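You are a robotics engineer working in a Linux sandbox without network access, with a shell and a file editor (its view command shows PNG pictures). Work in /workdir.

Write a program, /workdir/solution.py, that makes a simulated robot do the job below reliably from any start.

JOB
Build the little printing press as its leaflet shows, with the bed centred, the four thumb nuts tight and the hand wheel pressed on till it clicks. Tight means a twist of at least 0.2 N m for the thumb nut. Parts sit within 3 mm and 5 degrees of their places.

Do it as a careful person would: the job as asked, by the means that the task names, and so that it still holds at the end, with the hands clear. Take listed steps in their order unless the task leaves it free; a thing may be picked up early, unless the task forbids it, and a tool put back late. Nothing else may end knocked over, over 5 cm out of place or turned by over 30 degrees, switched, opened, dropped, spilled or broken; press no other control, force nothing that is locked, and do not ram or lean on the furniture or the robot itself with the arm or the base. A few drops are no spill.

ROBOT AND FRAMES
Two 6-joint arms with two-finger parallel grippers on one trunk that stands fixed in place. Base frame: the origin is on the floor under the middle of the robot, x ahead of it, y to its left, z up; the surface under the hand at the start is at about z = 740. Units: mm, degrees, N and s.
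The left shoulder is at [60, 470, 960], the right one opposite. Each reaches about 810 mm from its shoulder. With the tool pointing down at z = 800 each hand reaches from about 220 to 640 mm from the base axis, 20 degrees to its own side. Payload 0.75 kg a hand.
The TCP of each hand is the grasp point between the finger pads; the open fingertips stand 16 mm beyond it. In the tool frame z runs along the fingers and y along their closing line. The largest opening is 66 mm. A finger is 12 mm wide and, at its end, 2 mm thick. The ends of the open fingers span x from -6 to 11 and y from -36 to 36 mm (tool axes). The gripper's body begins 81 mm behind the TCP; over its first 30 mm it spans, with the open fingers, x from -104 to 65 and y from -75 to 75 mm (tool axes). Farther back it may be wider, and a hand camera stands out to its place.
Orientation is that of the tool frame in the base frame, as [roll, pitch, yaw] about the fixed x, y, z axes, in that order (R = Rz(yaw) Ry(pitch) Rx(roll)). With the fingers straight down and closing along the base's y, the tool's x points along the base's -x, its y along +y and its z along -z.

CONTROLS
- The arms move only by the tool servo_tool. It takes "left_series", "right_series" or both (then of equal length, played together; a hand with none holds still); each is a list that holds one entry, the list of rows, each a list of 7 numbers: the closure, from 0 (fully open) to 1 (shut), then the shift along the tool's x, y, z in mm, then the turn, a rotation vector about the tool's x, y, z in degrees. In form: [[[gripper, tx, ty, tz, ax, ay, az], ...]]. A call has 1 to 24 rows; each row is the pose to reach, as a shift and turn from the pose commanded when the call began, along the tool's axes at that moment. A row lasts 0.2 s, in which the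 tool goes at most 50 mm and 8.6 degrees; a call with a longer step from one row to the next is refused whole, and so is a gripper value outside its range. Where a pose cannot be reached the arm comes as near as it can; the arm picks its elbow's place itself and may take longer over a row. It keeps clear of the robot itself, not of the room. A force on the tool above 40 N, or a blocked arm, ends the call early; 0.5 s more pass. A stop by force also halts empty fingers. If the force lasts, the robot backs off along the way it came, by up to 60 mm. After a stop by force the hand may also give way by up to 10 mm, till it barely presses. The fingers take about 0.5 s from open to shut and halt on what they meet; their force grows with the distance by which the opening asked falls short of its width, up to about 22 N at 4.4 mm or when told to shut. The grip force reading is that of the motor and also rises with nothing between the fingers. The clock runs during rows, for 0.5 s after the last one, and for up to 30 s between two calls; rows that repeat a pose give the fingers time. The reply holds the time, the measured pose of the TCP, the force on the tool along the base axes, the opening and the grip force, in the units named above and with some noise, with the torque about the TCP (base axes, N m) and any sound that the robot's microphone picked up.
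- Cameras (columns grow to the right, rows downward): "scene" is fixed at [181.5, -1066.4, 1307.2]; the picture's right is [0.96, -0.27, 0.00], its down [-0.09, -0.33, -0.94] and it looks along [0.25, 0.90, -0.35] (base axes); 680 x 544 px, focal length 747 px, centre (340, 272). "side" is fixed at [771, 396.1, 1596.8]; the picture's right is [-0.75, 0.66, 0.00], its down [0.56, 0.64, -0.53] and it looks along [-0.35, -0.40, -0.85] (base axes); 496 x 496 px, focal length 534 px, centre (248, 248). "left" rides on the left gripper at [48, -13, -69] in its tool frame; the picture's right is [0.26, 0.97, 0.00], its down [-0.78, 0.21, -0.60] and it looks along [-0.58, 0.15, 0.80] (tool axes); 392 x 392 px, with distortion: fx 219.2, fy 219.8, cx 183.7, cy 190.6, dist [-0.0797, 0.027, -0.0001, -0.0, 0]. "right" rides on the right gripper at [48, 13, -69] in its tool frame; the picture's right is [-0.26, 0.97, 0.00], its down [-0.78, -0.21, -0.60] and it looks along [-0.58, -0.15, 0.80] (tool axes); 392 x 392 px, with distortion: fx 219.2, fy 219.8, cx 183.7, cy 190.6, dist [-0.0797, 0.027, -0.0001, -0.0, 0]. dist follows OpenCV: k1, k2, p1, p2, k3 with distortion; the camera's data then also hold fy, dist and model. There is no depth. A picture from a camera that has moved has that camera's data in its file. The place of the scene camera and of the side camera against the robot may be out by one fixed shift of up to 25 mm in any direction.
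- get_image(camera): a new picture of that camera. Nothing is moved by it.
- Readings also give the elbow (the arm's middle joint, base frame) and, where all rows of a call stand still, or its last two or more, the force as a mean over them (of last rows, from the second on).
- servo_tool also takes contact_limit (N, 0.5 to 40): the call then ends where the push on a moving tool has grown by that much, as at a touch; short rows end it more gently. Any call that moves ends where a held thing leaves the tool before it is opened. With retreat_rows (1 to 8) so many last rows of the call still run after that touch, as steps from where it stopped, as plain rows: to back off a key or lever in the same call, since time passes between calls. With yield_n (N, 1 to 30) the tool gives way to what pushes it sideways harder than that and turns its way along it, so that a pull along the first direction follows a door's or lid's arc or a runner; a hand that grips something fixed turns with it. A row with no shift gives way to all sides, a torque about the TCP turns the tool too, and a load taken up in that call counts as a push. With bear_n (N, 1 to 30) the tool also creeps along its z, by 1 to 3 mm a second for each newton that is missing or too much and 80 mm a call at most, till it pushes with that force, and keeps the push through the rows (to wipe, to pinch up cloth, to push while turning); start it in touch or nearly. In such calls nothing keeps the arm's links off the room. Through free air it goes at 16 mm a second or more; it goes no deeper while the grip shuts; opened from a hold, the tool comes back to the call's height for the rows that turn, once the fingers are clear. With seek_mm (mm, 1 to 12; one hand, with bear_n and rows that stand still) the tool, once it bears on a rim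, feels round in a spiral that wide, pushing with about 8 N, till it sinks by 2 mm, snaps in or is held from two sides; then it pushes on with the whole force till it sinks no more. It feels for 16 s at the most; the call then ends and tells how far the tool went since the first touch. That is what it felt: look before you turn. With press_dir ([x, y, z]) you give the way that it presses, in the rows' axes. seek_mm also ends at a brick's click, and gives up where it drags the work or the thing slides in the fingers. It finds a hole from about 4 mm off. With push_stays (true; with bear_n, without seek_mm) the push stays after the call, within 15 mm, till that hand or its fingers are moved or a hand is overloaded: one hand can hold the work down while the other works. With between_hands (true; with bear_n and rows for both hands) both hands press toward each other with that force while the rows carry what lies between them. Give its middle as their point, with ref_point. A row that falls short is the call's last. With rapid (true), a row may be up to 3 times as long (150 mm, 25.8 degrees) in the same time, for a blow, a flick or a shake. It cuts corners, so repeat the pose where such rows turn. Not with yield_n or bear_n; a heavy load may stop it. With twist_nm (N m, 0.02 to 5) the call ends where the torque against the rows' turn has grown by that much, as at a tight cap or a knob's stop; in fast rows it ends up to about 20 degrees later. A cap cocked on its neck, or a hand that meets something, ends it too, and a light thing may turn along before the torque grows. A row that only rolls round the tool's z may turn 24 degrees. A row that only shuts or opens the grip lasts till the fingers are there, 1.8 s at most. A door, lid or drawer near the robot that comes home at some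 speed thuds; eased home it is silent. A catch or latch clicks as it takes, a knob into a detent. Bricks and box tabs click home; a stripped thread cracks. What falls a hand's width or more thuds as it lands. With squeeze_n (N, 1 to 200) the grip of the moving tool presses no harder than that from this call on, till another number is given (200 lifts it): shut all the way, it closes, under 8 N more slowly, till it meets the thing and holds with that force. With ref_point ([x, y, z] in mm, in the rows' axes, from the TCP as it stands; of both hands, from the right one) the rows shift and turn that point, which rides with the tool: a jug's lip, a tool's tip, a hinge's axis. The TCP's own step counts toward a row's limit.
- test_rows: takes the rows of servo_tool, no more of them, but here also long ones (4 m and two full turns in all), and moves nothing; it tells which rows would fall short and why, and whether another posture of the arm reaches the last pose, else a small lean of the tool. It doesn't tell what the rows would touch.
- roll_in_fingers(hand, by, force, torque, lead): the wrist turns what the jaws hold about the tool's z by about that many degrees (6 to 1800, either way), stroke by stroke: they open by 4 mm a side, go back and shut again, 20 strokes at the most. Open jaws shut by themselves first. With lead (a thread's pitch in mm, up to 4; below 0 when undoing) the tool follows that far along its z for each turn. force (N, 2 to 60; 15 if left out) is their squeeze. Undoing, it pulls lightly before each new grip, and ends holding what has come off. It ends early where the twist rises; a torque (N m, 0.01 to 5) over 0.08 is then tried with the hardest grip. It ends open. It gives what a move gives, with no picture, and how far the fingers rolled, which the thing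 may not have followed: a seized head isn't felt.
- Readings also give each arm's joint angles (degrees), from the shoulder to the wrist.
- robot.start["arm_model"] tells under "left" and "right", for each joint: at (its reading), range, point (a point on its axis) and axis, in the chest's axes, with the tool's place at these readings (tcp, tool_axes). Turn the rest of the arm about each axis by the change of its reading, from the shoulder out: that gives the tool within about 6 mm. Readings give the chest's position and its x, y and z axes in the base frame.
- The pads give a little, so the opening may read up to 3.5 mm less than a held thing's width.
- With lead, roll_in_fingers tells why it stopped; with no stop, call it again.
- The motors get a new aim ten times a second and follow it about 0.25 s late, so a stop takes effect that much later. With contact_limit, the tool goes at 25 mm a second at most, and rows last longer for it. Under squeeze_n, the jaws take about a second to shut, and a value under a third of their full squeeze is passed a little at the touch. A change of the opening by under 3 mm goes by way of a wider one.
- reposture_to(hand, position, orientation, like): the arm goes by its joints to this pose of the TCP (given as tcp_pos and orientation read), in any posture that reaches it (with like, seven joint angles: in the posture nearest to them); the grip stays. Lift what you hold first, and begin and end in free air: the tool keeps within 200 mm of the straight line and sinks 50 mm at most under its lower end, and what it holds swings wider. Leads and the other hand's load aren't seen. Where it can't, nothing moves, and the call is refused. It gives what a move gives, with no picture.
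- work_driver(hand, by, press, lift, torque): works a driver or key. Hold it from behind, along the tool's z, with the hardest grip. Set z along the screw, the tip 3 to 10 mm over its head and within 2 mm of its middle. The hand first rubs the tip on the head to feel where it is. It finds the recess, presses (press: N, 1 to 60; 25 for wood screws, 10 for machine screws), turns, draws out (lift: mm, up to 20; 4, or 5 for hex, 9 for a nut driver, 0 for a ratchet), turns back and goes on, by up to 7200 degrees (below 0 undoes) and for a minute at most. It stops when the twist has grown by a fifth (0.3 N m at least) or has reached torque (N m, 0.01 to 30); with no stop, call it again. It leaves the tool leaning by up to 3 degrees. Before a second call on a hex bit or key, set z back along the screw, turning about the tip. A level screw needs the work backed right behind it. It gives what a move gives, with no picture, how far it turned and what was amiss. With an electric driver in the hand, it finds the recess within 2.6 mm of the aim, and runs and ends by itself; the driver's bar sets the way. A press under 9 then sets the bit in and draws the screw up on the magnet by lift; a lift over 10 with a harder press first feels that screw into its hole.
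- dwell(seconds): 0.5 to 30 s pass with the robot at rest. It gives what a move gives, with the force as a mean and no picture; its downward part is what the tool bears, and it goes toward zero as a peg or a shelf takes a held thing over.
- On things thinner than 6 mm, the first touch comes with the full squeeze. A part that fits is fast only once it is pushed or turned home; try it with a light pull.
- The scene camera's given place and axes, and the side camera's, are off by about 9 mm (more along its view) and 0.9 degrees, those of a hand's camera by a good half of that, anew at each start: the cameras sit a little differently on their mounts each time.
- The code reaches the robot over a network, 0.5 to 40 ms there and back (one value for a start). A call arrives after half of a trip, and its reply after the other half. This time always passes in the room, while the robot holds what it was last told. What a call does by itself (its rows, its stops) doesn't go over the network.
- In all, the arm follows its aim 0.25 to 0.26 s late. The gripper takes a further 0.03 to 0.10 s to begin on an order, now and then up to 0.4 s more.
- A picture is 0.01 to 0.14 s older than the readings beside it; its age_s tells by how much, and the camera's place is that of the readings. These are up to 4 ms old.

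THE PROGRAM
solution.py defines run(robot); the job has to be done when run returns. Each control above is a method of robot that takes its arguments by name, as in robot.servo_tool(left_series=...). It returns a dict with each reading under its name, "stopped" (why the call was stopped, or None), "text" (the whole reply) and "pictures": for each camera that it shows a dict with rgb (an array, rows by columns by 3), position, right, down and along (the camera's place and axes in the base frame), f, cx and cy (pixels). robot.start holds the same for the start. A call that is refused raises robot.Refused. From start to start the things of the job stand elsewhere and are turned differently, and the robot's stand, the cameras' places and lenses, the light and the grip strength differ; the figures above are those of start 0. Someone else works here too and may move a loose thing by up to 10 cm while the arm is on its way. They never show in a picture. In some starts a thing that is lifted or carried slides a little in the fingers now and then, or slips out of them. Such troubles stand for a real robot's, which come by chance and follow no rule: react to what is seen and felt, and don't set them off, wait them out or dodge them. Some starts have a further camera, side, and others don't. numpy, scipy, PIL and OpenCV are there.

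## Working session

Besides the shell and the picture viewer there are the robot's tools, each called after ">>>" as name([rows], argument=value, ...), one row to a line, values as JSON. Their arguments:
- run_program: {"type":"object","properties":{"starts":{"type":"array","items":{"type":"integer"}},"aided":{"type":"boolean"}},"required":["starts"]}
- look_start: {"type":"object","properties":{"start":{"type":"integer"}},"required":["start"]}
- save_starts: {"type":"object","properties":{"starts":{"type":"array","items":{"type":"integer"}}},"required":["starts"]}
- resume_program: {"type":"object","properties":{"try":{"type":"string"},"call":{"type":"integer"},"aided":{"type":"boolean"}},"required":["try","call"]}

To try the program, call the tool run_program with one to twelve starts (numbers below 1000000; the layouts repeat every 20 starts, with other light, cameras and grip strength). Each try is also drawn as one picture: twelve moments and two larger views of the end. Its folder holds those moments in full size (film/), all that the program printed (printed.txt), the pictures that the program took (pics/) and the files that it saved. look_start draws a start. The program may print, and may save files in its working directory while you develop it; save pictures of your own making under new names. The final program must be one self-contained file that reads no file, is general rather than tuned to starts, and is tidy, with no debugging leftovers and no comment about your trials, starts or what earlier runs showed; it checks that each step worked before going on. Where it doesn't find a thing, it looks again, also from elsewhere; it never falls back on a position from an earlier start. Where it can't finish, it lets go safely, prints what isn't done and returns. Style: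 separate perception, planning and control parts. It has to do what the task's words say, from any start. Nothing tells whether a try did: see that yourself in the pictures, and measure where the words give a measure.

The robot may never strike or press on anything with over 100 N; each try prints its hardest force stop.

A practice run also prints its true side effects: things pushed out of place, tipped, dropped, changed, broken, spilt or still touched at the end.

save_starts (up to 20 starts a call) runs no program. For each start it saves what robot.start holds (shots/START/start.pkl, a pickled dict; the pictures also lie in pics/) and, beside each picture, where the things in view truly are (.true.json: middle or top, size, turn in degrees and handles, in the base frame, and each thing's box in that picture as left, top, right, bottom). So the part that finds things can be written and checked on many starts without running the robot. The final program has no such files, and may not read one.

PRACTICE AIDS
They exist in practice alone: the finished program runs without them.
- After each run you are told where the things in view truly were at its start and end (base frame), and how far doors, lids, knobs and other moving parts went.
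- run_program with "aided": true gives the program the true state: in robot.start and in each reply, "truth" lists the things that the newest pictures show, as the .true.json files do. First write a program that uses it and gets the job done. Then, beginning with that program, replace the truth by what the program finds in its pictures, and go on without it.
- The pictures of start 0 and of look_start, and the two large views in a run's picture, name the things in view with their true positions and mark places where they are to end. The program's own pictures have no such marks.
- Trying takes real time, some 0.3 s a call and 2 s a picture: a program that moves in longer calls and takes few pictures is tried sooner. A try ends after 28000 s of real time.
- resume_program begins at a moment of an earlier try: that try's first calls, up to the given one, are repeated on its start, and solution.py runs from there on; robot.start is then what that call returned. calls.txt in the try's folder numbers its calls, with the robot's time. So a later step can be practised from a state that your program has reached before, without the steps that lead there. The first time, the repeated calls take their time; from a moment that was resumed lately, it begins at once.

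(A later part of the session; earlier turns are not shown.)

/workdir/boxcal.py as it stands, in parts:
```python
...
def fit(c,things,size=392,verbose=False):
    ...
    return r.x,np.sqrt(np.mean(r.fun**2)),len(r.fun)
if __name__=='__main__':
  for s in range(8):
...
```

View /workdir/v/a.png

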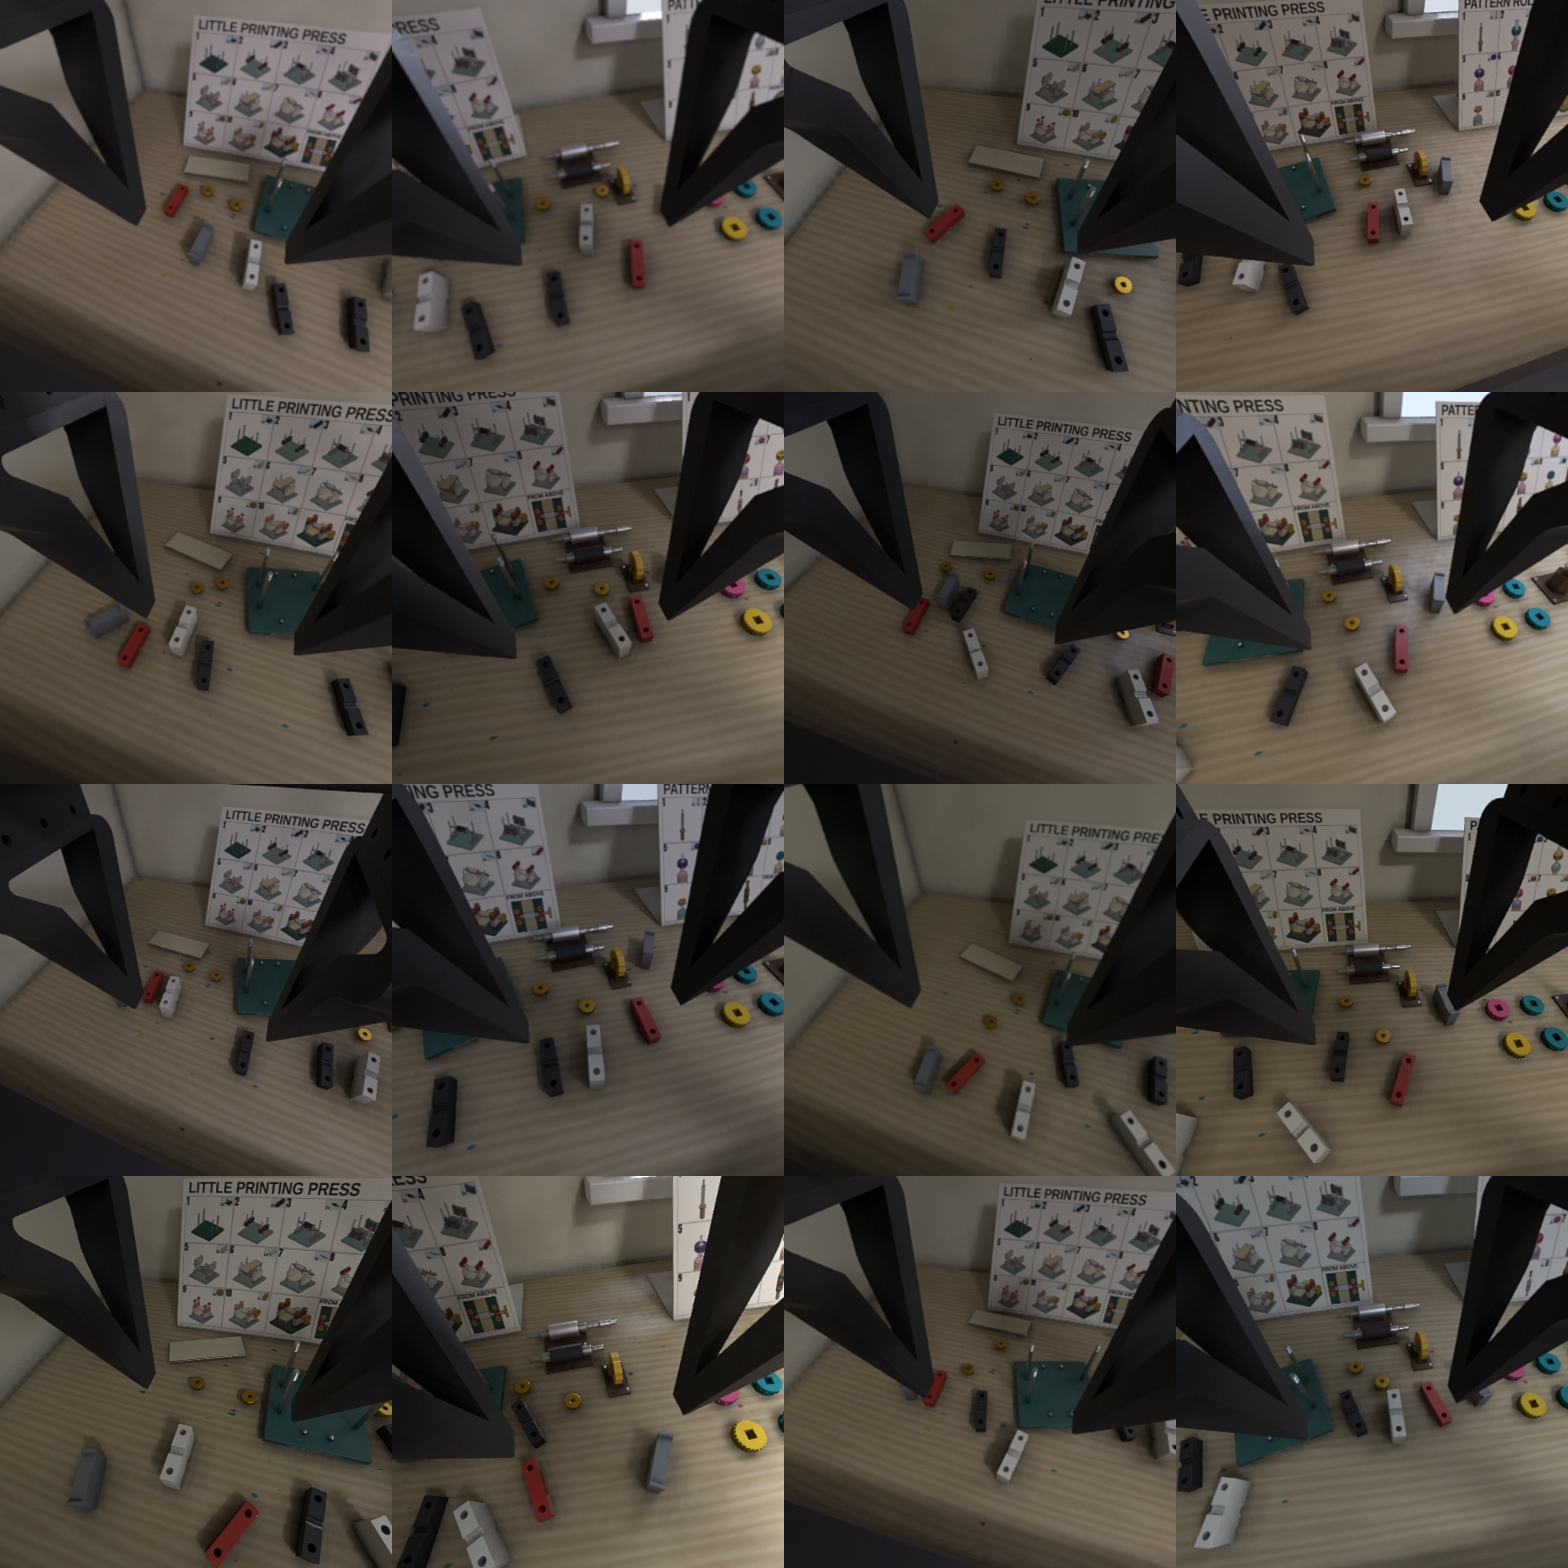

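```bash
cd /workdir; cat > ex_lib.py <<'E'
import numpy as np, pickle, time
from scipy.spatial.transform import Rotation as Rot
def Rrpy(a): return Rot.from_euler('xyz',a,degrees=True).as_matrix()
def rv(w): return Rot.from_rotvec(w,degrees=True).as_matrix()
def down(yaw=0,pitch=0,roll=0):
    return rv([0,0,yaw])@rv([0,-pitch,0])@rv([roll,0,0])@np.diag([-1.,1,-1])
SH={'left':np.array([60,470,960.]),'right':np.array([60,-470,960.])}
def reach(h,p,R): return np.linalg.norm(np.array(p)-199.7*R[:,2]-SH[h])
def leaned(h,p,R,lim=585):
    d=(np.array(p)-SH[h])*[1,1,0]; d/=np.linalg.norm(d); ax=np.cross(d,[0,0,1])
    for a in range(0,80):
        R2=rv(ax*a)@R
        if reach(h,p,R2)<lim: return R2
    raise Exception('far')
LOG=[]
def save(): pickle.dump(LOG,open('log.pkl','wb'))
class Arm:
    def __init__(s,robot,h):
        s.r=robot;s.h=h;s.last=robot.start
        s.p=np.array(robot.start[h+'_tcp_pos']);s.R=Rrpy(robot.start[h+'_orientation']);s.g=0
    def go(s,p,R=None,g=None,step=40,hold=0,quiet=False,**kw):
        R=s.R if R is None else R; g=s.g if g is None else g
        p=np.array(p,float)
        assert reach(s.h,p,R)<603,reach(s.h,p,R)
        d=s.R.T@(p-s.p); w=Rot.from_matrix(s.R.T@R).as_rotvec(degrees=True)
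        n=int(max(1,np.ceil(np.linalg.norm(d)/step),np.ceil(np.linalg.norm(w)/8)))
        rows=[[g,*(d*i/n),*(w*i/n)] for i in range(1,n+1)]
        rows+= [rows[-1]]*hold
        r=s.r.servo_tool(**{s.h+'_series':[[list(map(float,x)) for x in rows]]},**kw)
        s.p,s.R,s.g,s.last=p,R,g,r
        e=np.array(r[s.h+'_tcp_pos'])-p; ew=Rot.from_matrix(Rrpy(r[s.h+'_orientation'])@R.T).as_rotvec(degrees=True)
        LOG.append(dict(kind='go',h=s.h,p=p,R=R,r={k:v for k,v in r.items() if k!='pictures'}))
        if not quiet: print(s.h[0],p.round(1),'err',e.round(1),ew.round(1),'F',r[s.h+'_force'],'w',r[s.h+'_gripper_width'],r['stopped'] or '')
        return r
    def pic(s,cam=None):
        cam=cam or s.h
        r=s.r.get_image(camera=cam)
        LOG.append(dict(kind='pic',h=s.h,cam=cam,pic=r['pictures'][cam],truth=r.get('truth'),r={k:v for k,v in s.last.items() if k!='pictures'}))
        return r
E
cat ex_lib.py > solution.py; cat >> solution.py <<'E'
def run(robot):
    LOG.append(dict(kind='start',r=robot.start))
    L=Arm(robot,'left');R=Arm(robot,'right')
    L.go([260,260,1000],down(-20))
    for x,y,z,yaw,pi in [(330,-150,950,0,0),(400,-150,950,20,-10),(420,-100,900,30,0),(380,-70,830,30,0),(420,-150,840,0,0),(420,-150,830,60,20),(460,-225,810,0,0),(460,-225,810,70,10),
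        (500,-290,840,0,0),(520,-290,830,60,0),(540,-240,850,60,0),(550,-230,850,100,0),(540,-230,850,0,0),(540,-200,850,-60,0),(560,-140,830,0,0),(610,-160,840,0,0),(640,-170,830,0,0),(650,-200,830,70,0),(650,-250,830,90,10),
        (560,-100,900,30,0),(540,-10,910,30,0),(500,0,900,10,0),(420,0,900,40,0),(330,-50,1000,40,0),(300,-250,1000,20,0)]:
        p=[x,y,z]; R.go(p,leaned('right',p,down(yaw,pi)),hold=1,quiet=True); R.pic()
    R.go([260,-300,1000],down(20))
    for x,y,z,yaw,pi in [(330,150,950,0,0),(400,200,950,-20,-10),(350,134,820,0,0),(350,200,840,20,0),(350,200,830,-50,20),(360,318,840,0,0),(360,318,830,-80,0),(450,213,810,0,0),(530,273,790,0,0),(530,273,780,-40,20),
        (600,250,830,-90,0),(600,250,850,0,0),(560,200,900,-40,0),(560,110,900,0,0),(570,110,890,-20,0),(540,90,900,-60,0),(500,60,900,-10,0),(440,50,900,0,0),(440,73,800,0,0),(400,50,950,-30,0),(330,50,1000,-40,0),(300,250,1000,-20,0)]:
        p=[x,y,z]; L.go(p,leaned('left',p,down(yaw,pi)),hold=1,quiet=True); L.pic()
    save()
E
```

```text
(no output)
```

>>> run_program(starts=[0], aided=true)

```text
start 0: the program ran to its end; ended at 91 s after 96 calls; force stops 0; side effects: none; picture: runs/003_start0/film.png
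truly, at the start (base frame, mm): press base middle [568.0, 43.0, 801.0], turned -83.0 degrees; black saddle block middle [352.0, 134.0, 752.0], turned -99.0 degrees; white spacer block middle [348.0, 201.0, 762.0], turned -64.0 degrees; red clamp block middle [459.0, 213.0, 751.0], turned -86.0 degrees; bed rest middle [361.0, 318.0, 763.0], turned -7.0 degrees; black saddle block middle [398.0, -75.0, 752.0], turned -55.0 degrees; white spacer block middle [422.0, -150.0, 762.0], turned -91.0 degrees; red clamp block middle [464.0, -225.0, 751.0], turned -85.0 degrees; bed rest middle [527.0, -287.0, 763.0], turned -30.0 degrees; black roller middle [614.0, -150.0, 762.0], turned 180.0 degrees; silver roller middle [678.0, -171.0, 762.0], turned 180.0 degrees; press bed middle [628.0, 251.0, 746.0], turned -16.0 degrees; thumb nut middle [435.0, 73.0, 747.0], turned 68.0 degrees; thumb nut middle [533.0, 273.0, 747.0], turned 91.0 degrees; thumb nut middle [561.0, -79.0, 747.0], turned 84.0 degrees; thumb nut middle [556.0, -130.0, 747.0], turned 108.0 degrees
truly, at the end (base frame, mm): press base middle [568.0, 43.0, 801.0], turned -83.0 degrees; black saddle block middle [352.0, 134.0, 752.0], turned -99.0 degrees; white spacer block middle [348.0, 201.0, 762.0], turned -64.0 degrees; red clamp block middle [459.0, 213.0, 751.0], turned -86.0 degrees; bed rest middle [361.0, 318.0, 763.0], turned -7.0 degrees; black saddle block middle [398.0, -75.0, 752.0], turned -55.0 degrees; white spacer block middle [422.0, -150.0, 762.0], turned -91.0 degrees; red clamp block middle [464.0, -225.0, 751.0], turned -85.0 degrees; bed rest middle [527.0, -287.0, 763.0], turned -30.0 degrees; black roller middle [614.0, -150.0, 762.0], turned 180.0 degrees; silver roller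 middle [678.0, -171.0, 762.0], turned 180.0 degrees; press bed middle [628.0, 251.0, 746.0], turned -16.0 degrees; thumb nut middle [435.0, 73.0, 747.0], turned 68.0 degrees; thumb nut middle [533.0, 273.0, 747.0], turned 91.0 degrees; thumb nut middle [561.0, -79.0, 747.0], turned 84.0 degrees; thumb nut middle [556.0, -130.0, 747.0], turned 108.0 degrees
l [ 260.  260. 1000.] err [ 0.4 -1.5 -1.5] [0.1 0.1 0.3] F [6.1, -7.0, 3.1] w 65.9 
r [ 260. -300. 1000.] err [ 0.   3.7 -1. ] [ 0.2 -0.   0.1] F [5.9, 7.2, 2.0] w 66.1
```

```bash
cd /workdir; ls runs/003_start0; cat > mont.py <<'E'
import cv2,numpy as np,pickle,sys
def mont(ims,cols,out='v/a.png',fx=1.0,labels=None):
    ims=[cv2.resize(i,None,fx=fx,fy=fx,interpolation=cv2.INTER_CUBIC) for i in ims]
    H=max(i.shape[0] for i in ims);W=max(i.shape[1] for i in ims)
    rows=-(-len(ims)//cols);o=np.zeros((rows*H,cols*W,3),np.uint8)
    for k,i in enumerate(ims):
        i=i.copy()
        if labels is not None: cv2.putText(i,str(labels[k]),(3,16),0,.55,(0,255,255),1)
        o[k//cols*H:k//cols*H+i.shape[0],k%cols*W:k%cols*W+i.shape[1]]=i
    cv2.imwrite(out,o)
def up(rgb,gain=True):
    im=rgb[::-1,::-1,::-1] if rgb.shape[0]==392 else rgb[:,:,::-1]
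    im=im.astype(np.float32)
    if gain: im=255*(np.clip(im/np.percentile(im,99.5),0,1))**.75
    return np.ascontiguousarray(im.astype(np.uint8))
if __name__=='__main__':
    L=pickle.load(open(sys.argv[1]+'/log.pkl','rb'));P=[e for e in L if e['kind']=='pic']
    idx=eval(sys.argv[2]) if len(sys.argv)>2 else range(len(P))
    idx=[i for i in idx if i<len(P)]
    mont([up(P[i]['pic']['rgb']) for i in idx],int(sys.argv[3]) if len(sys.argv)>3 else 5,fx=float(sys.argv[4]) if len(sys.argv)>4 else 1,labels=idx)
E
python3 mont.py runs/003_start0 "[3,4,5,7,9,10,11,12,13,14,15,16,17,18,20,21]" 4 1.25
```

```text
calls.txt
film
film.png
log.pkl
pics
printed.txt
solution.py
```

View /workdir/v/a.png

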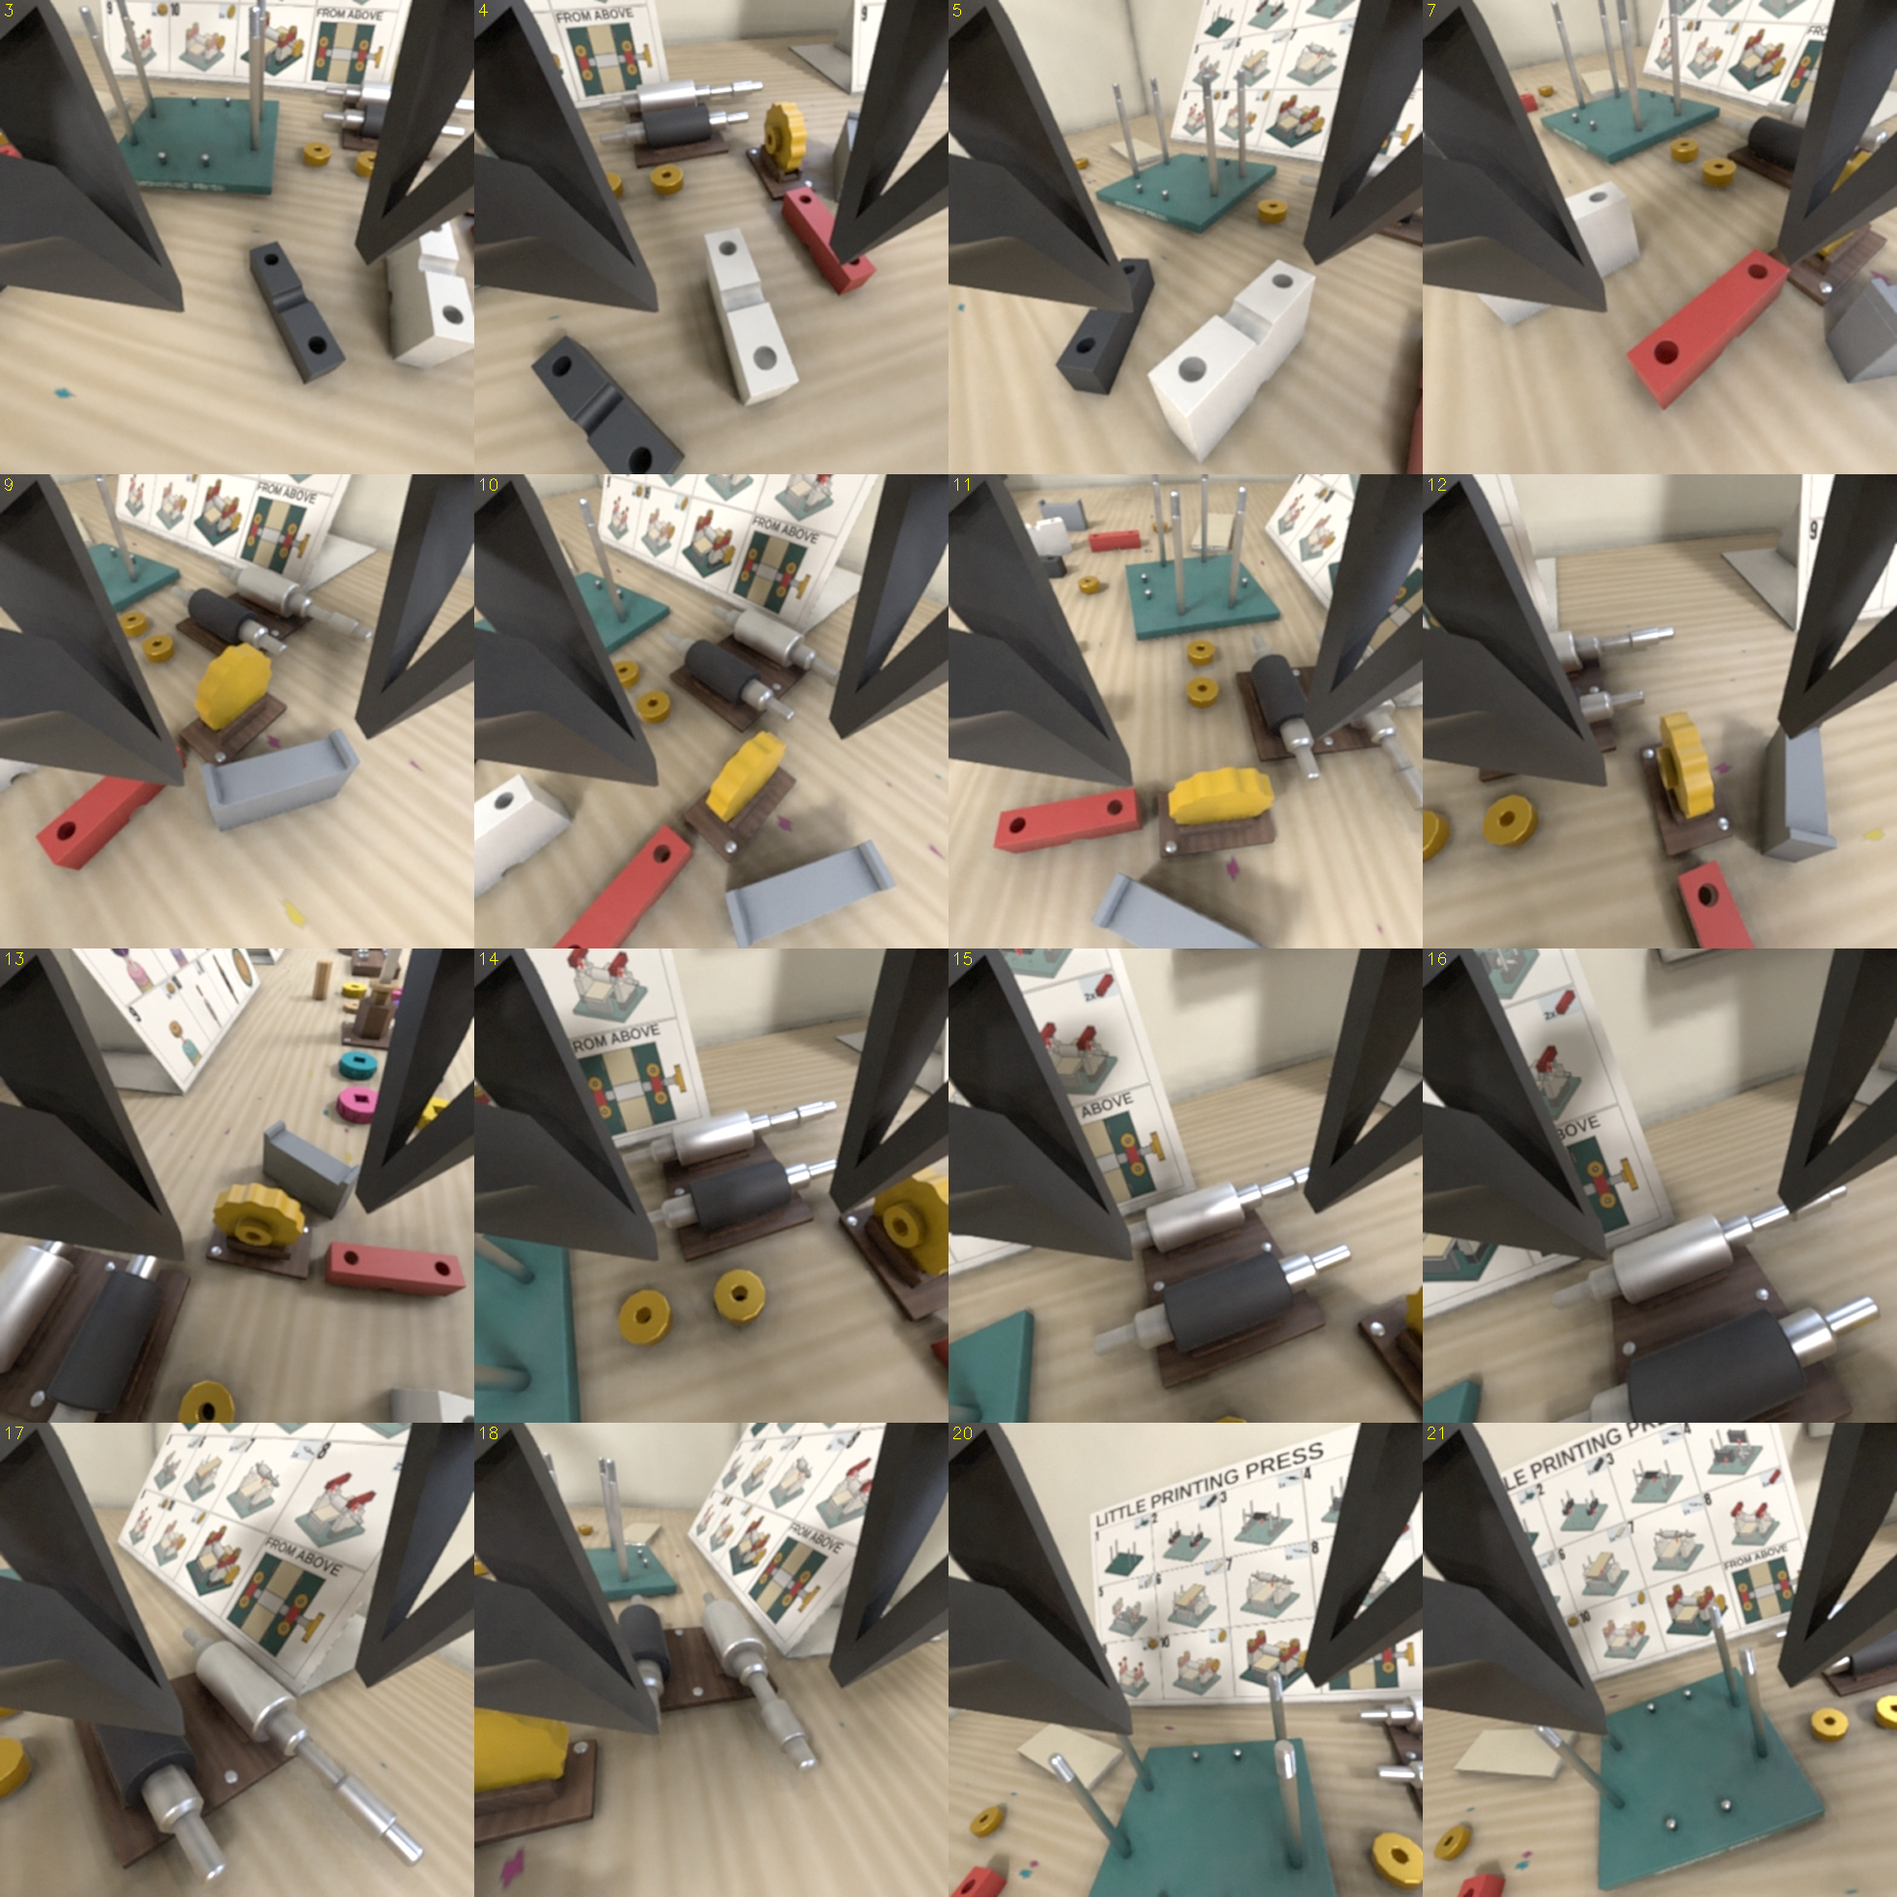

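```bash
cd /workdir; cat > g0.py <<'E'
import numpy as np, cv2
from scipy.spatial.transform import Rotation as Rot
def rv(w): return Rot.from_rotvec(w,degrees=True).as_matrix()
def T(R=None,p=(0,0,0)):
    M=np.eye(4); M[:3,:3]=np.eye(3) if R is None else R; M[:3,3]=p; return M
def inv(M): return T(M[:3,:3].T,-M[:3,:3].T@M[:3,3])
def app(M,P): return P@M[:3,:3].T+M[:3,3]
E3=np.eye(3)
class Shape:
    def __init__(s,step=2.5):
        s.step=step; s.e=[]; s.boxes=[]; s.cyls=[]; s.rounds=[]
    def line(s,a,b,na,nb,tag=0,margin=1.5):
        a,b=np.array(a,float),np.array(b,float);L=np.linalg.norm(b-a);t=(b-a)/L
        for u in np.linspace(margin,L-margin,max(1,int(L/s.step))): s.e.append([*(a+u*t),*t,*na,*nb,tag])
    def box(s,c,size,skip=None,solid=True,tag=0):
        c=np.array(c,float);h=np.array(size)/2;n0=len(s.e)
        for i in range(3):
            j,k=(i+1)%3,(i+2)%3
            for a in(-1,1):
                for b in(-1,1):
                    m=c+a*h[j]*E3[j]+b*h[k]*E3[k]; s.line(m-h[i]*E3[i],m+h[i]*E3[i],a*E3[j],b*E3[k],tag)
        if skip: s.e[n0:]=[e for e in s.e[n0:] if not skip(*e[:3])]
        if solid: s.boxes.append([*c,*h])
    def ring(s,c,ax,r,face,wall,tag=0):
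        j,k=(ax+1)%3,(ax+2)%3
        for a in np.linspace(0,2*np.pi,max(10,int(2*np.pi*r/s.step*1.3)),endpoint=False):
            u=np.cos(a)*E3[j]+np.sin(a)*E3[k]
            s.e.append([*(np.array(c)+r*u),*np.cross(E3[ax],u),*(face*E3[ax]),*(wall*u if wall else face*E3[ax]),tag])
    def cyl(s,c,ax,r,lo,hi,ends=(1,1),tag=0):
        c=np.array(c,float)
        for on,z,f in zip(ends,(lo,hi),(-1,1)):
            if on: s.ring(c+z*E3[ax],ax,r,f,1,tag+100)
        for z in np.linspace(lo+1.5,hi-1.5,max(1,int((hi-lo)/s.step))): s.rounds.append([*(c+z*E3[ax]),*E3[ax],r,tag])
        s.cyls.append([*(c+(lo+hi)/2*E3[ax]),ax,r,(hi-lo)/2])
    def done(s):
        s.e=np.array(s.e).reshape(-1,13);s.rounds=np.array(s.rounds).reshape(-1,8);return s
    def samples(s,eye):
        e=s.e;v=eye-e[:,:3];v/=np.linalg.norm(v,axis=1)[:,None]
        a=(e[:,6:9]*v).sum(1);b=(e[:,9:12]*v).sum(1);k=np.maximum(a,b)>0.1
        P,Tn,tag=[e[k,:3]],[e[k,3:6]],[e[k,12]];O=[(e[:,6:9]+e[:,9:12])[k]]
        if len(s.rounds):
            c,ax,r=s.rounds[:,:3],s.rounds[:,3:6],s.rounds[:,6:7]
            v=eye-c;v-=ax*(v*ax).sum(1)[:,None];d=np.linalg.norm(v,axis=1)[:,None];v/=d;w=np.cross(ax,v);q=np.minimum(r/d,.99)
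            for sg in(-1,1):
                n=q*v+sg*np.sqrt(1-q*q)*w;P.append(c+r*n);Tn.append(ax);tag.append(s.rounds[:,7]);O.append(n)
        return np.vstack(P),np.vstack(Tn),np.concatenate(tag),np.vstack(O)
    def hides(s,eye,P,grow=-0.4):
        D=P-eye;D=np.where(np.abs(D)<1e-9,1e-9,D);hid=np.zeros(len(P),bool)
        for b in s.boxes:
            c,h=np.array(b[:3]),np.array(b[3:])+grow;t1=(c-h-eye)/D;t2=(c+h-eye)/D
            hid|=np.maximum(np.minimum(t1,t2).max(1),0)<np.minimum(np.maximum(t1,t2).min(1),1)
        for x,y,z,ax,r,h in s.cyls:
            ax=int(ax);o=eye-[x,y,z];jk=[(ax+1)%3,(ax+2)%3];A=(D[:,jk]**2).sum(1);B=D[:,jk]@o[jk];C=o[jk]@o[jk]-(r+grow)**2
            disc=B*B-A*C;q=np.sqrt(np.maximum(disc,0));t1=(-h-grow-o[ax])/D[:,ax];t2=(h+grow-o[ax])/D[:,ax]
            hid|=(disc>0)&(np.maximum(np.maximum((-B-q)/A,np.minimum(t1,t2)),0)<np.minimum(np.minimum((-B+q)/A,np.maximum(t1,t2)),1))
        return hid
G=dict(hy=28,hr=4.5,gr=5.5,sx=60,sr=4,px=16,py=58,pr=3,ph=8,plate=12,lip=5,liph=6,body=28,sh=49,shr=9,jr=5,nr=13.3,nh=4,bed=11.5)
def models(G=G):
    M={}
    for n,h,top,bot in(('black saddle block',24,1,0),('white spacer block',45,1,1),('red clamp block',22,0,1)):
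        s=Shape();s.box((0,0,0),(20,80,h),lambda x,y,z:abs(y)<G['gr']+2 and(top if z>0 else bot),tag=1)
        for y in(-1,1): s.ring((0,y*G['hy'],h/2),2,G['hr'],1,0,2)
        if top:
            for y in(-1,1): s.line((-10,y*G['gr'],h/2),(10,y*G['gr'],h/2),E3[2],E3[2],3)
        M[n]=s.done()
    s=Shape();s.box((0,0,-G['liph']/2),(72,20,46-G['liph']),lambda x,y,z:z>15 and abs(x)>34-G['lip'],tag=1)
    for x in(-1,1): s.box((x*(36-G['lip']/2),0,23-G['liph']/2),(G['lip'],20,G['liph']),lambda x,y,z:z<23.1-G['liph'],tag=2)
    M['bed rest']=s.done()
    s=Shape(4);s.box((0,0,-61+G['plate']/2),(160,160,G['plate']),tag=1)
    for a in(-1,1):
        for b in(-1,1):
            s.cyl((a*G['sx'],b*G['hy'],0),2,G['sr'],-61+G['plate'],61,(0,1),2)
            s.cyl((a*G['px'],b*G['py'],-61+G['plate']),2,G['pr'],0,G['ph'],(0,1),3)
    M['press base']=s.done()
    s=Shape(3);s.box((0,0,G['bed']/2-6),(58,160,G['bed']),tag=1);M['press bed']=s.done()
    s=Shape();s.cyl((0,0,0),2,G['nr'],-7,8,tag=1);s.ring((0,0,8),2,G['nh'],1,0,2);M['thumb nut']=s.done()
    for n in('black roller','silver roller'):
        s=Shape();s.cyl((0,0,0),0,16,-G['body'],G['body'],tag=1);s.cyl((0,0,0),0,G['shr'],-G['sh'],G['sh'],tag=2)
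        if n[0]=='b': s.cyl((0,0,0),0,G['jr'],-71,71,tag=3)
        else: s.cyl((0,0,0),0,G['jr'],-71,112,tag=3);s.cyl((0,0,0),0,6,71,98,tag=4)
        M[n]=s.done()
    return M
def camT(c):
    M=np.stack([c['right'],c['down'],c['along']],1).astype(float);u,_,vt=np.linalg.svd(M);return T(u@vt,c['position'])
def pix(c,X):
    z=np.maximum(X[:,2],1);x=X[:,0]/z;y=X[:,1]/z
    if 'dist' in c:
        k=c['dist'];r2=np.minimum(x*x+y*y,3);f=1+k[0]*r2+k[1]*r2*r2+k[4]*r2**3
        x,y=x*f+2*k[2]*x*y+k[3]*(r2+2*x*x),y*f+k[2]*(r2+2*y*y)+2*k[3]*x*y
    return np.stack([c['cx']+c['f']*x,c['cy']+c.get('fy',c['f'])*y],1)
def search(img,uv,n,rng):
    off=np.arange(-rng-1,rng+1.01,.5);t=np.stack([-n[:,1],n[:,0]],1);pr=0
    for a in(-1,0,1):
        q=(uv[:,None]+a*t[:,None]+off[None,:,None]*n[:,None]).astype(np.float32)
        pr=pr+cv2.remap(img,q[...,0],q[...,1],cv2.INTER_CUBIC,borderMode=cv2.BORDER_REPLICATE)/3
    g=np.linalg.norm(pr[:,2:]-pr[:,:-2],axis=2);o=off[1:-1]
    pk=(g[:,1:-1]>=g[:,:-2])&(g[:,1:-1]>g[:,2:])
    i=np.argmax(pk*g[:,1:-1]*np.exp(-.5*(o[1:-1]/rng)**2),1)+1;r=np.arange(len(uv))
    a,b,c=g[r,i-1],g[r,i],g[r,i+1];d=np.clip(.5*(a-c)/np.minimum(a-2*b+c,-1e-6),-1,1)
    return o[i]+.5*d,b*pk[r,i-1]/(pr.mean((1,2))+15)
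def objT(t):
    if 'roller' in t['name']:
        return T(rv([0,0,-90]),np.array(t['centre'])+([0,20.5,0] if t['name'][0]=='s' else 0))
    c=np.array(t['centre'],float)
    if 'white' in t['name']: c[2]=762.5
    return T(rv([0,0,t['yaw']]),c)
def visible(c,C,objs,mask=None):
    out=[]
    for k,(sh,M) in enumerate(objs):
        P,Tn,tag,O=sh.samples(app(inv(M),C[:3,3]));W=app(M,P);X=app(inv(C),W);uv=pix(c,X)
        ok=(X[:,2]>10)&(uv>3).all(1)&(uv[:,0]<c['rgb'].shape[1]-4)&(uv[:,1]<c['rgb'].shape[0]-4)
        if mask is not None: ok[ok]&=~mask[uv[ok,1].astype(int),uv[ok,0].astype(int)]
        if ok.any():
            for j,(s2,M2) in enumerate(objs): ok[ok]&=~s2.hides(app(inv(M2),C[:3,3]),app(inv(M2),W[ok]),-.4 if j==k else .5)
        if not ok.any(): continue
        t=pix(c,app(inv(C),app(M,P[ok]+.1*Tn[ok])))-uv[ok];t/=np.linalg.norm(t,axis=1)[:,None]+1e-9
        n=np.stack([t[:,1],-t[:,0]],1);o=pix(c,app(inv(C),app(M,P[ok]+.1*O[ok])))-uv[ok]
        n*=np.where((n*o).sum(1)<0,-1,1)[:,None]
        out.append((k,P[ok],uv[ok],n,tag[ok]))
    return out
E
cat > fit0.py <<'E'
import pickle,sys
from g0 import *
import boxcal,mont
from scipy.optimize import least_squares
def load(run):
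    L=pickle.load(open(run+'/log.pkl','rb'));st=L[0]['r'];P=[e for e in L if e['kind']=='pic']
    masks={}
    for h in('left','right'):
        ims=[e['pic']['rgb'].astype(np.float32).mean(2) for e in P if e['cam']==h]
        if not ims: continue
        m=np.percentile([i/np.percentile(i,90) for i in ims],75,axis=0)<.5
        masks[h]=cv2.dilate(m.astype(np.uint8),np.ones((11,11)))>0
    return L,st,P,masks
def dT(C,x): return T(rv(x[3:])@C[:3,:3],C[:3,3]+x[:3])
def refine(c,C,objs,mask,rngs=(6,4,3,2,2)):
    img=cv2.GaussianBlur(c['rgb'].astype(np.float32),(0,0),.7)
    for rng in rngs:
        V=visible(c,C,objs,mask)
        W=np.vstack([app(objs[k][1],P) for k,P,*_ in V]);uv=np.vstack([v[2] for v in V]);n=np.vstack([v[3] for v in V])
        d,g=search(img,uv,n,rng);w=np.clip((g-.03)/.15,0,1);tgt=uv+d[:,None]*n
        r=least_squares(lambda x:w*((pix(c,app(inv(dT(C,x)),W))-tgt)*n).sum(1),np.zeros(6),loss='cauchy',f_scale=rng/5)
        C=dT(C,r.x)
    res=((tgt-pix(c,app(inv(C),W)))*n).sum(1)
    return C,(V,tgt,w,res)
def draw(c,C,objs,mask,fx=3):
    im=cv2.resize(mont.up(c['rgb'])[::-1,::-1] if c['rgb'].shape[0]==392 else mont.up(c['rgb']),None,fx=fx,fy=fx,interpolation=cv2.INTER_CUBIC)
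    for k,P,uv,n,tag in visible(c,C,objs,mask):
        for p in uv: cv2.circle(im,tuple(np.round(((p+.5)*fx-.5)*8).astype(int)),8,(255,0,255),-1,cv2.LINE_AA,3)
    return np.ascontiguousarray(im[::-1,::-1]) if c['rgb'].shape[0]==392 else im
def things(e):
    t=e['truth']
    return t['things'] if isinstance(t,dict) and 'things' in t else t
if __name__=='__main__':
    L,st,P,masks=load(sys.argv[1]);M=models()
    print(str(P[0]['truth'])[:400])
    th={}
    for e in P:
        for t in things(e): th[t['name'],tuple(t['centre'])]=t
    objs=[(M[t['name']],objT(t)) for t in th.values()]
    out=[]
    for i,e in enumerate(P):
        c=e['pic'];x,er,k=boxcal.fit(c,[t for t in things(e) if t['name']!='press base']) if sum(t['tilt']==0 and 'nut' not in t['name'] for t in things(e))>3 else (np.zeros(6),0,0)
        C0=camT(c);C,(V,tgt,w,res)=refine(c,dT(C0,x),objs,masks[e['cam']],(10,8,6,4,3,2,2))
        y=np.r_[C[:3,3]-C0[:3,3],Rot.from_matrix(C[:3,:3]@C0[:3,:3].T).as_rotvec(degrees=True)]
        print(i,e['cam'][0],k,round(er,1),x.round(1),y.round(1),len(w),np.median(np.abs(res[w>.5])).round(2))
        out.append(C)
    pickle.dump((out,list(th.values())),open(sys.argv[1]+'/fit.pkl','wb'))
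E
python3 fit0.py runs/003_start0
```

```text
[{'name': 'press base', 'centre': [568.0, 43.0, 801.0], 'size': [160.0, 160.0, 122.0], 'yaw': -83.0, 'tilt': 0, 'foot_top_z': [740.0, 862.0]}, {'name': 'black saddle block', 'centre': [352.0, 134.0, 752.0], 'size': [20.0, 80.0, 24.0], 'yaw': -99.0, 'tilt': 0, 'foot_top_z': [740.0, 764.0]}, {'name': 'white spacer block', 'centre': [348.0, 201.0, 762.0], 'size': [20.0, 80.0, 45.0], 'yaw': -64.0, 'ti
0 r 0 nan [0. 0. 0. 0. 0. 0.] [ 2.5 11.3 -2.6  0.3 -0.6 -2.2] 1247 0.47
1 r 0 nan [0. 0. 0. 0. 0. 0.] [-3.1 11.8 -3.2 -0.4 -0.9 -2.2] 1204 0.55
2 r 0 nan [0. 0. 0. 0. 0. 0.] [-2.7 13.1 -2.8 -0.1 -0.4 -2.2] 1280 0.46
3 r 0 nan [0. 0. 0. 0. 0. 0.] [-4.1 13.8 -2.7 -0.1 -0.4 -2.2] 1079 0.45
4 r 0 nan [0. 0. 0. 0. 0. 0.] [ 3.3 -2.  13.2  0.3  3.1  1.1] 1039 0.87
5 r 0 nan [0. 0. 0. 0. 0. 0.] [-5.8  4.1  9.3 -0.6  1.9 -1. ] 1247 0.53
6 r 0 nan [0. 0. 0. 0. 0. 0.] [ 7.  14.4  1.5 -2.5  2.4 -0.9] 609 0.53
7 r 0 nan [0. 0. 0. 0. 0. 0.] [-8.8  9.6 -2.7 -0.5 -0.2 -1.9] 1349 0.45
8 r 0 nan [0. 0. 0. 0. 0. 0.] [ 5.7 15.1 -3.  -1.5  0.9 -2.3] 312 0.36
9 r 0 nan [0. 0. 0. 0. 0. 0.] [-7.   9.9 -2.7 -0.7 -0.3 -2. ] 1024 0.4
10 r 0 nan [0. 0. 0. 0. 0. 0.] [-7.9 10.4 -3.2 -0.7 -0.5 -2.1] 995 0.35
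11 r 0 nan [0. 0. 0. 0. 0. 0.] [-10.5   3.6  -3.   -0.6  -0.4  -2.1] 1843 0.44
12 r 0 nan [0. 0. 0. 0. 0. 0.] [-0.3 25.8  0.8 -7.5 -0.8 -1. ] 505 0.74
13 r 0 nan [0. 0. 0. 0. 0. 0.] [ 11.9  16.1 -16.4  -5.3   0.9  -1.9] 506 0.61
14 r 0 nan [0. 0. 0. 0. 0. 0.] [ 9.8 23.9  3.9 -4.7  2.8 -2.4] 669 0.63
15 r 0 nan [0. 0. 0. 0. 0. 0.] [ 2.8 12.  -0.4 -0.4  0.1 -2.2] 405 0.38
16 r 0 nan [0. 0. 0. 0. 0. 0.] [  5.8 -11.4   6.8   3.7   2.9  -0.4] 335 0.28
17 r 0 nan [0. 0. 0. 0. 0. 0.] [  4.6  -0.6 -15.7   3.3  -1.3   4.1] 391 0.63
18 r 0 nan [0. 0. 0. 0. 0. 0.] [-8.8  4.7 -3.7 -0.2  0.7 -2. ] 822 0.42
19 r 0 nan [0. 0. 0. 0. 0. 0.] [-2.2 14.1 -2.1 -0.1  0.  -2. ] 813 0.52
20 r 0 nan [0. 0. 0. 0. 0. 0.] [-2.9 13.7  0.   0.8  0.2 -2. ] 836 0.41
21 r 0 nan [0. 0. 0. 0. 0. 0.] [ 0.8 13.2 -0.   0.8  0.1 -2.1] 891 0.43
22 r 0 nan [0. 0. 0. 0. 0. 0.] [-5.5 13.3 -2.9  0.1 -0.5 -2.4] 1108 0.38
23 r 0 nan [0. 0. 0. 0. 0. 0.] [-6.1 12.6 -2.9  0.1 -0.8 -2.5] 1600 0.37
24 r 0 nan [0. 0. 0. 0. 0. 0.] [ 0.2 14.2 -1.5 -0.4 -0.5 -2.2] 1160 0.44
25 l 0 nan [0. 0. 0. 0. 0. 0.] [  6.2 -27.9  22.7   3.8   4.8   4.2] 1198 0.67
26 l 0 nan [0. 0. 0. 0. 0. 0.] [ -5.3   2.  -16.9  -0.5  -0.1   0.8] 1086 0.56
27 l 0 nan [0. 0. 0. 0. 0. 0.] [  4.  -14.5  -1.3   2.2   1.8   3.5] 949 0.55
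28 l 0 nan [0. 0. 0. 0. 0. 0.] [ 5.  -2.1  6.2  0.8  2.6  3. ] 728 0.61
29 l 0 nan [0. 0. 0. 0. 0. 0.] [-4.7 -6.7  6.1  1.4  1.8  2.5] 1726 0.78
30 l 0 nan [0. 0. 0. 0. 0. 0.] [-8.6 -2.   6.4  1.3  2.1  2. ] 412 0.2
31 l 0 nan [0. 0. 0. 0. 0. 0.] [-5.1  1.1 -7.2 -0.2  0.6  1.6] 1910 0.85
32 l 0 nan [0. 0. 0. 0. 0. 0.] [-7.3  0.8  5.8  1.   2.1  1.9] 518 0.29
33 l 0 nan [0. 0. 0. 0. 0. 0.] [ 4.8 -9.9  6.7  5.2  4.3  1.2] 264 0.72
34 l 0 nan [0. 0. 0. 0. 0. 0.] [ 5.5 -2.8 -6.9 -0.6  2.2  0.2] 283 0.44
35 l 0 nan [0. 0. 0. 0. 0. 0.] [-2.4 13.4  4.8  0.3  1.8  1.6] 1403 0.46
36 l 0 nan [0. 0. 0. 0. 0. 0.] [23.3 22.7 -2.9 -7.9  9.5 -3.1] 281 0.85
37 l 0 nan [0. 0. 0. 0. 0. 0.] [  7.3 -27.5   9.4   7.1   4.    2. ] 567 0.57
38 l 0 nan [0. 0. 0. 0. 0. 0.] [-9.6  2.7 -1.  -1.3 -1.5  0.4] 728 0.71
39 l 0 nan [0. 0. 0. 0. 0. 0.] [-3.  -4.7 -2.   2.2  0.6 -0.2] 624 0.52
40 l 0 nan [0. 0. 0. 0. 0. 0.] [ 3.2  5.9 -2.   0.1  3.7  1.4] 883 0.68
41 l 0 nan [0. 0. 0. 0. 0. 0.] [-17.4   2.1  -4.   -1.   -3.1   1.4] 824 0.77
42 l 0 nan [0. 0. 0. 0. 0. 0.] [-1.3 14.3 -2.4 -1.9  1.5 -1.9] 982 0.83
43 l 0 nan [0. 0. 0. 0. 0. 0.] [ 4.2  0.2 -3.9  0.6  1.5  0.8] 544 0.24
44 l 0 nan [0. 0. 0. 0. 0. 0.] [-3.6 22.2 -4.9 -3.7  0.5  0.8] 1799 0.85
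45 l 0 nan [0. 0. 0. 0. 0. 0.] [-10.   21.  -17.   -2.7  -1.6   1.8] 1994 0.82
46 l 0 nan [0. 0. 0. 0. 0. 0.] [  4.3 -29.8  51.6   4.4   6.7   4.4] 1227 0.66
numpy/_core/fromnumeric.py:3860: RuntimeWarning: Mean of empty slice.
  return _methods._mean(a, axis=axis, dtype=dtype,
numpy/_core/_methods.py:144: RuntimeWarning: invalid value encountered in scalar divide
  ret = ret.dtype.type(ret / rcount)
```

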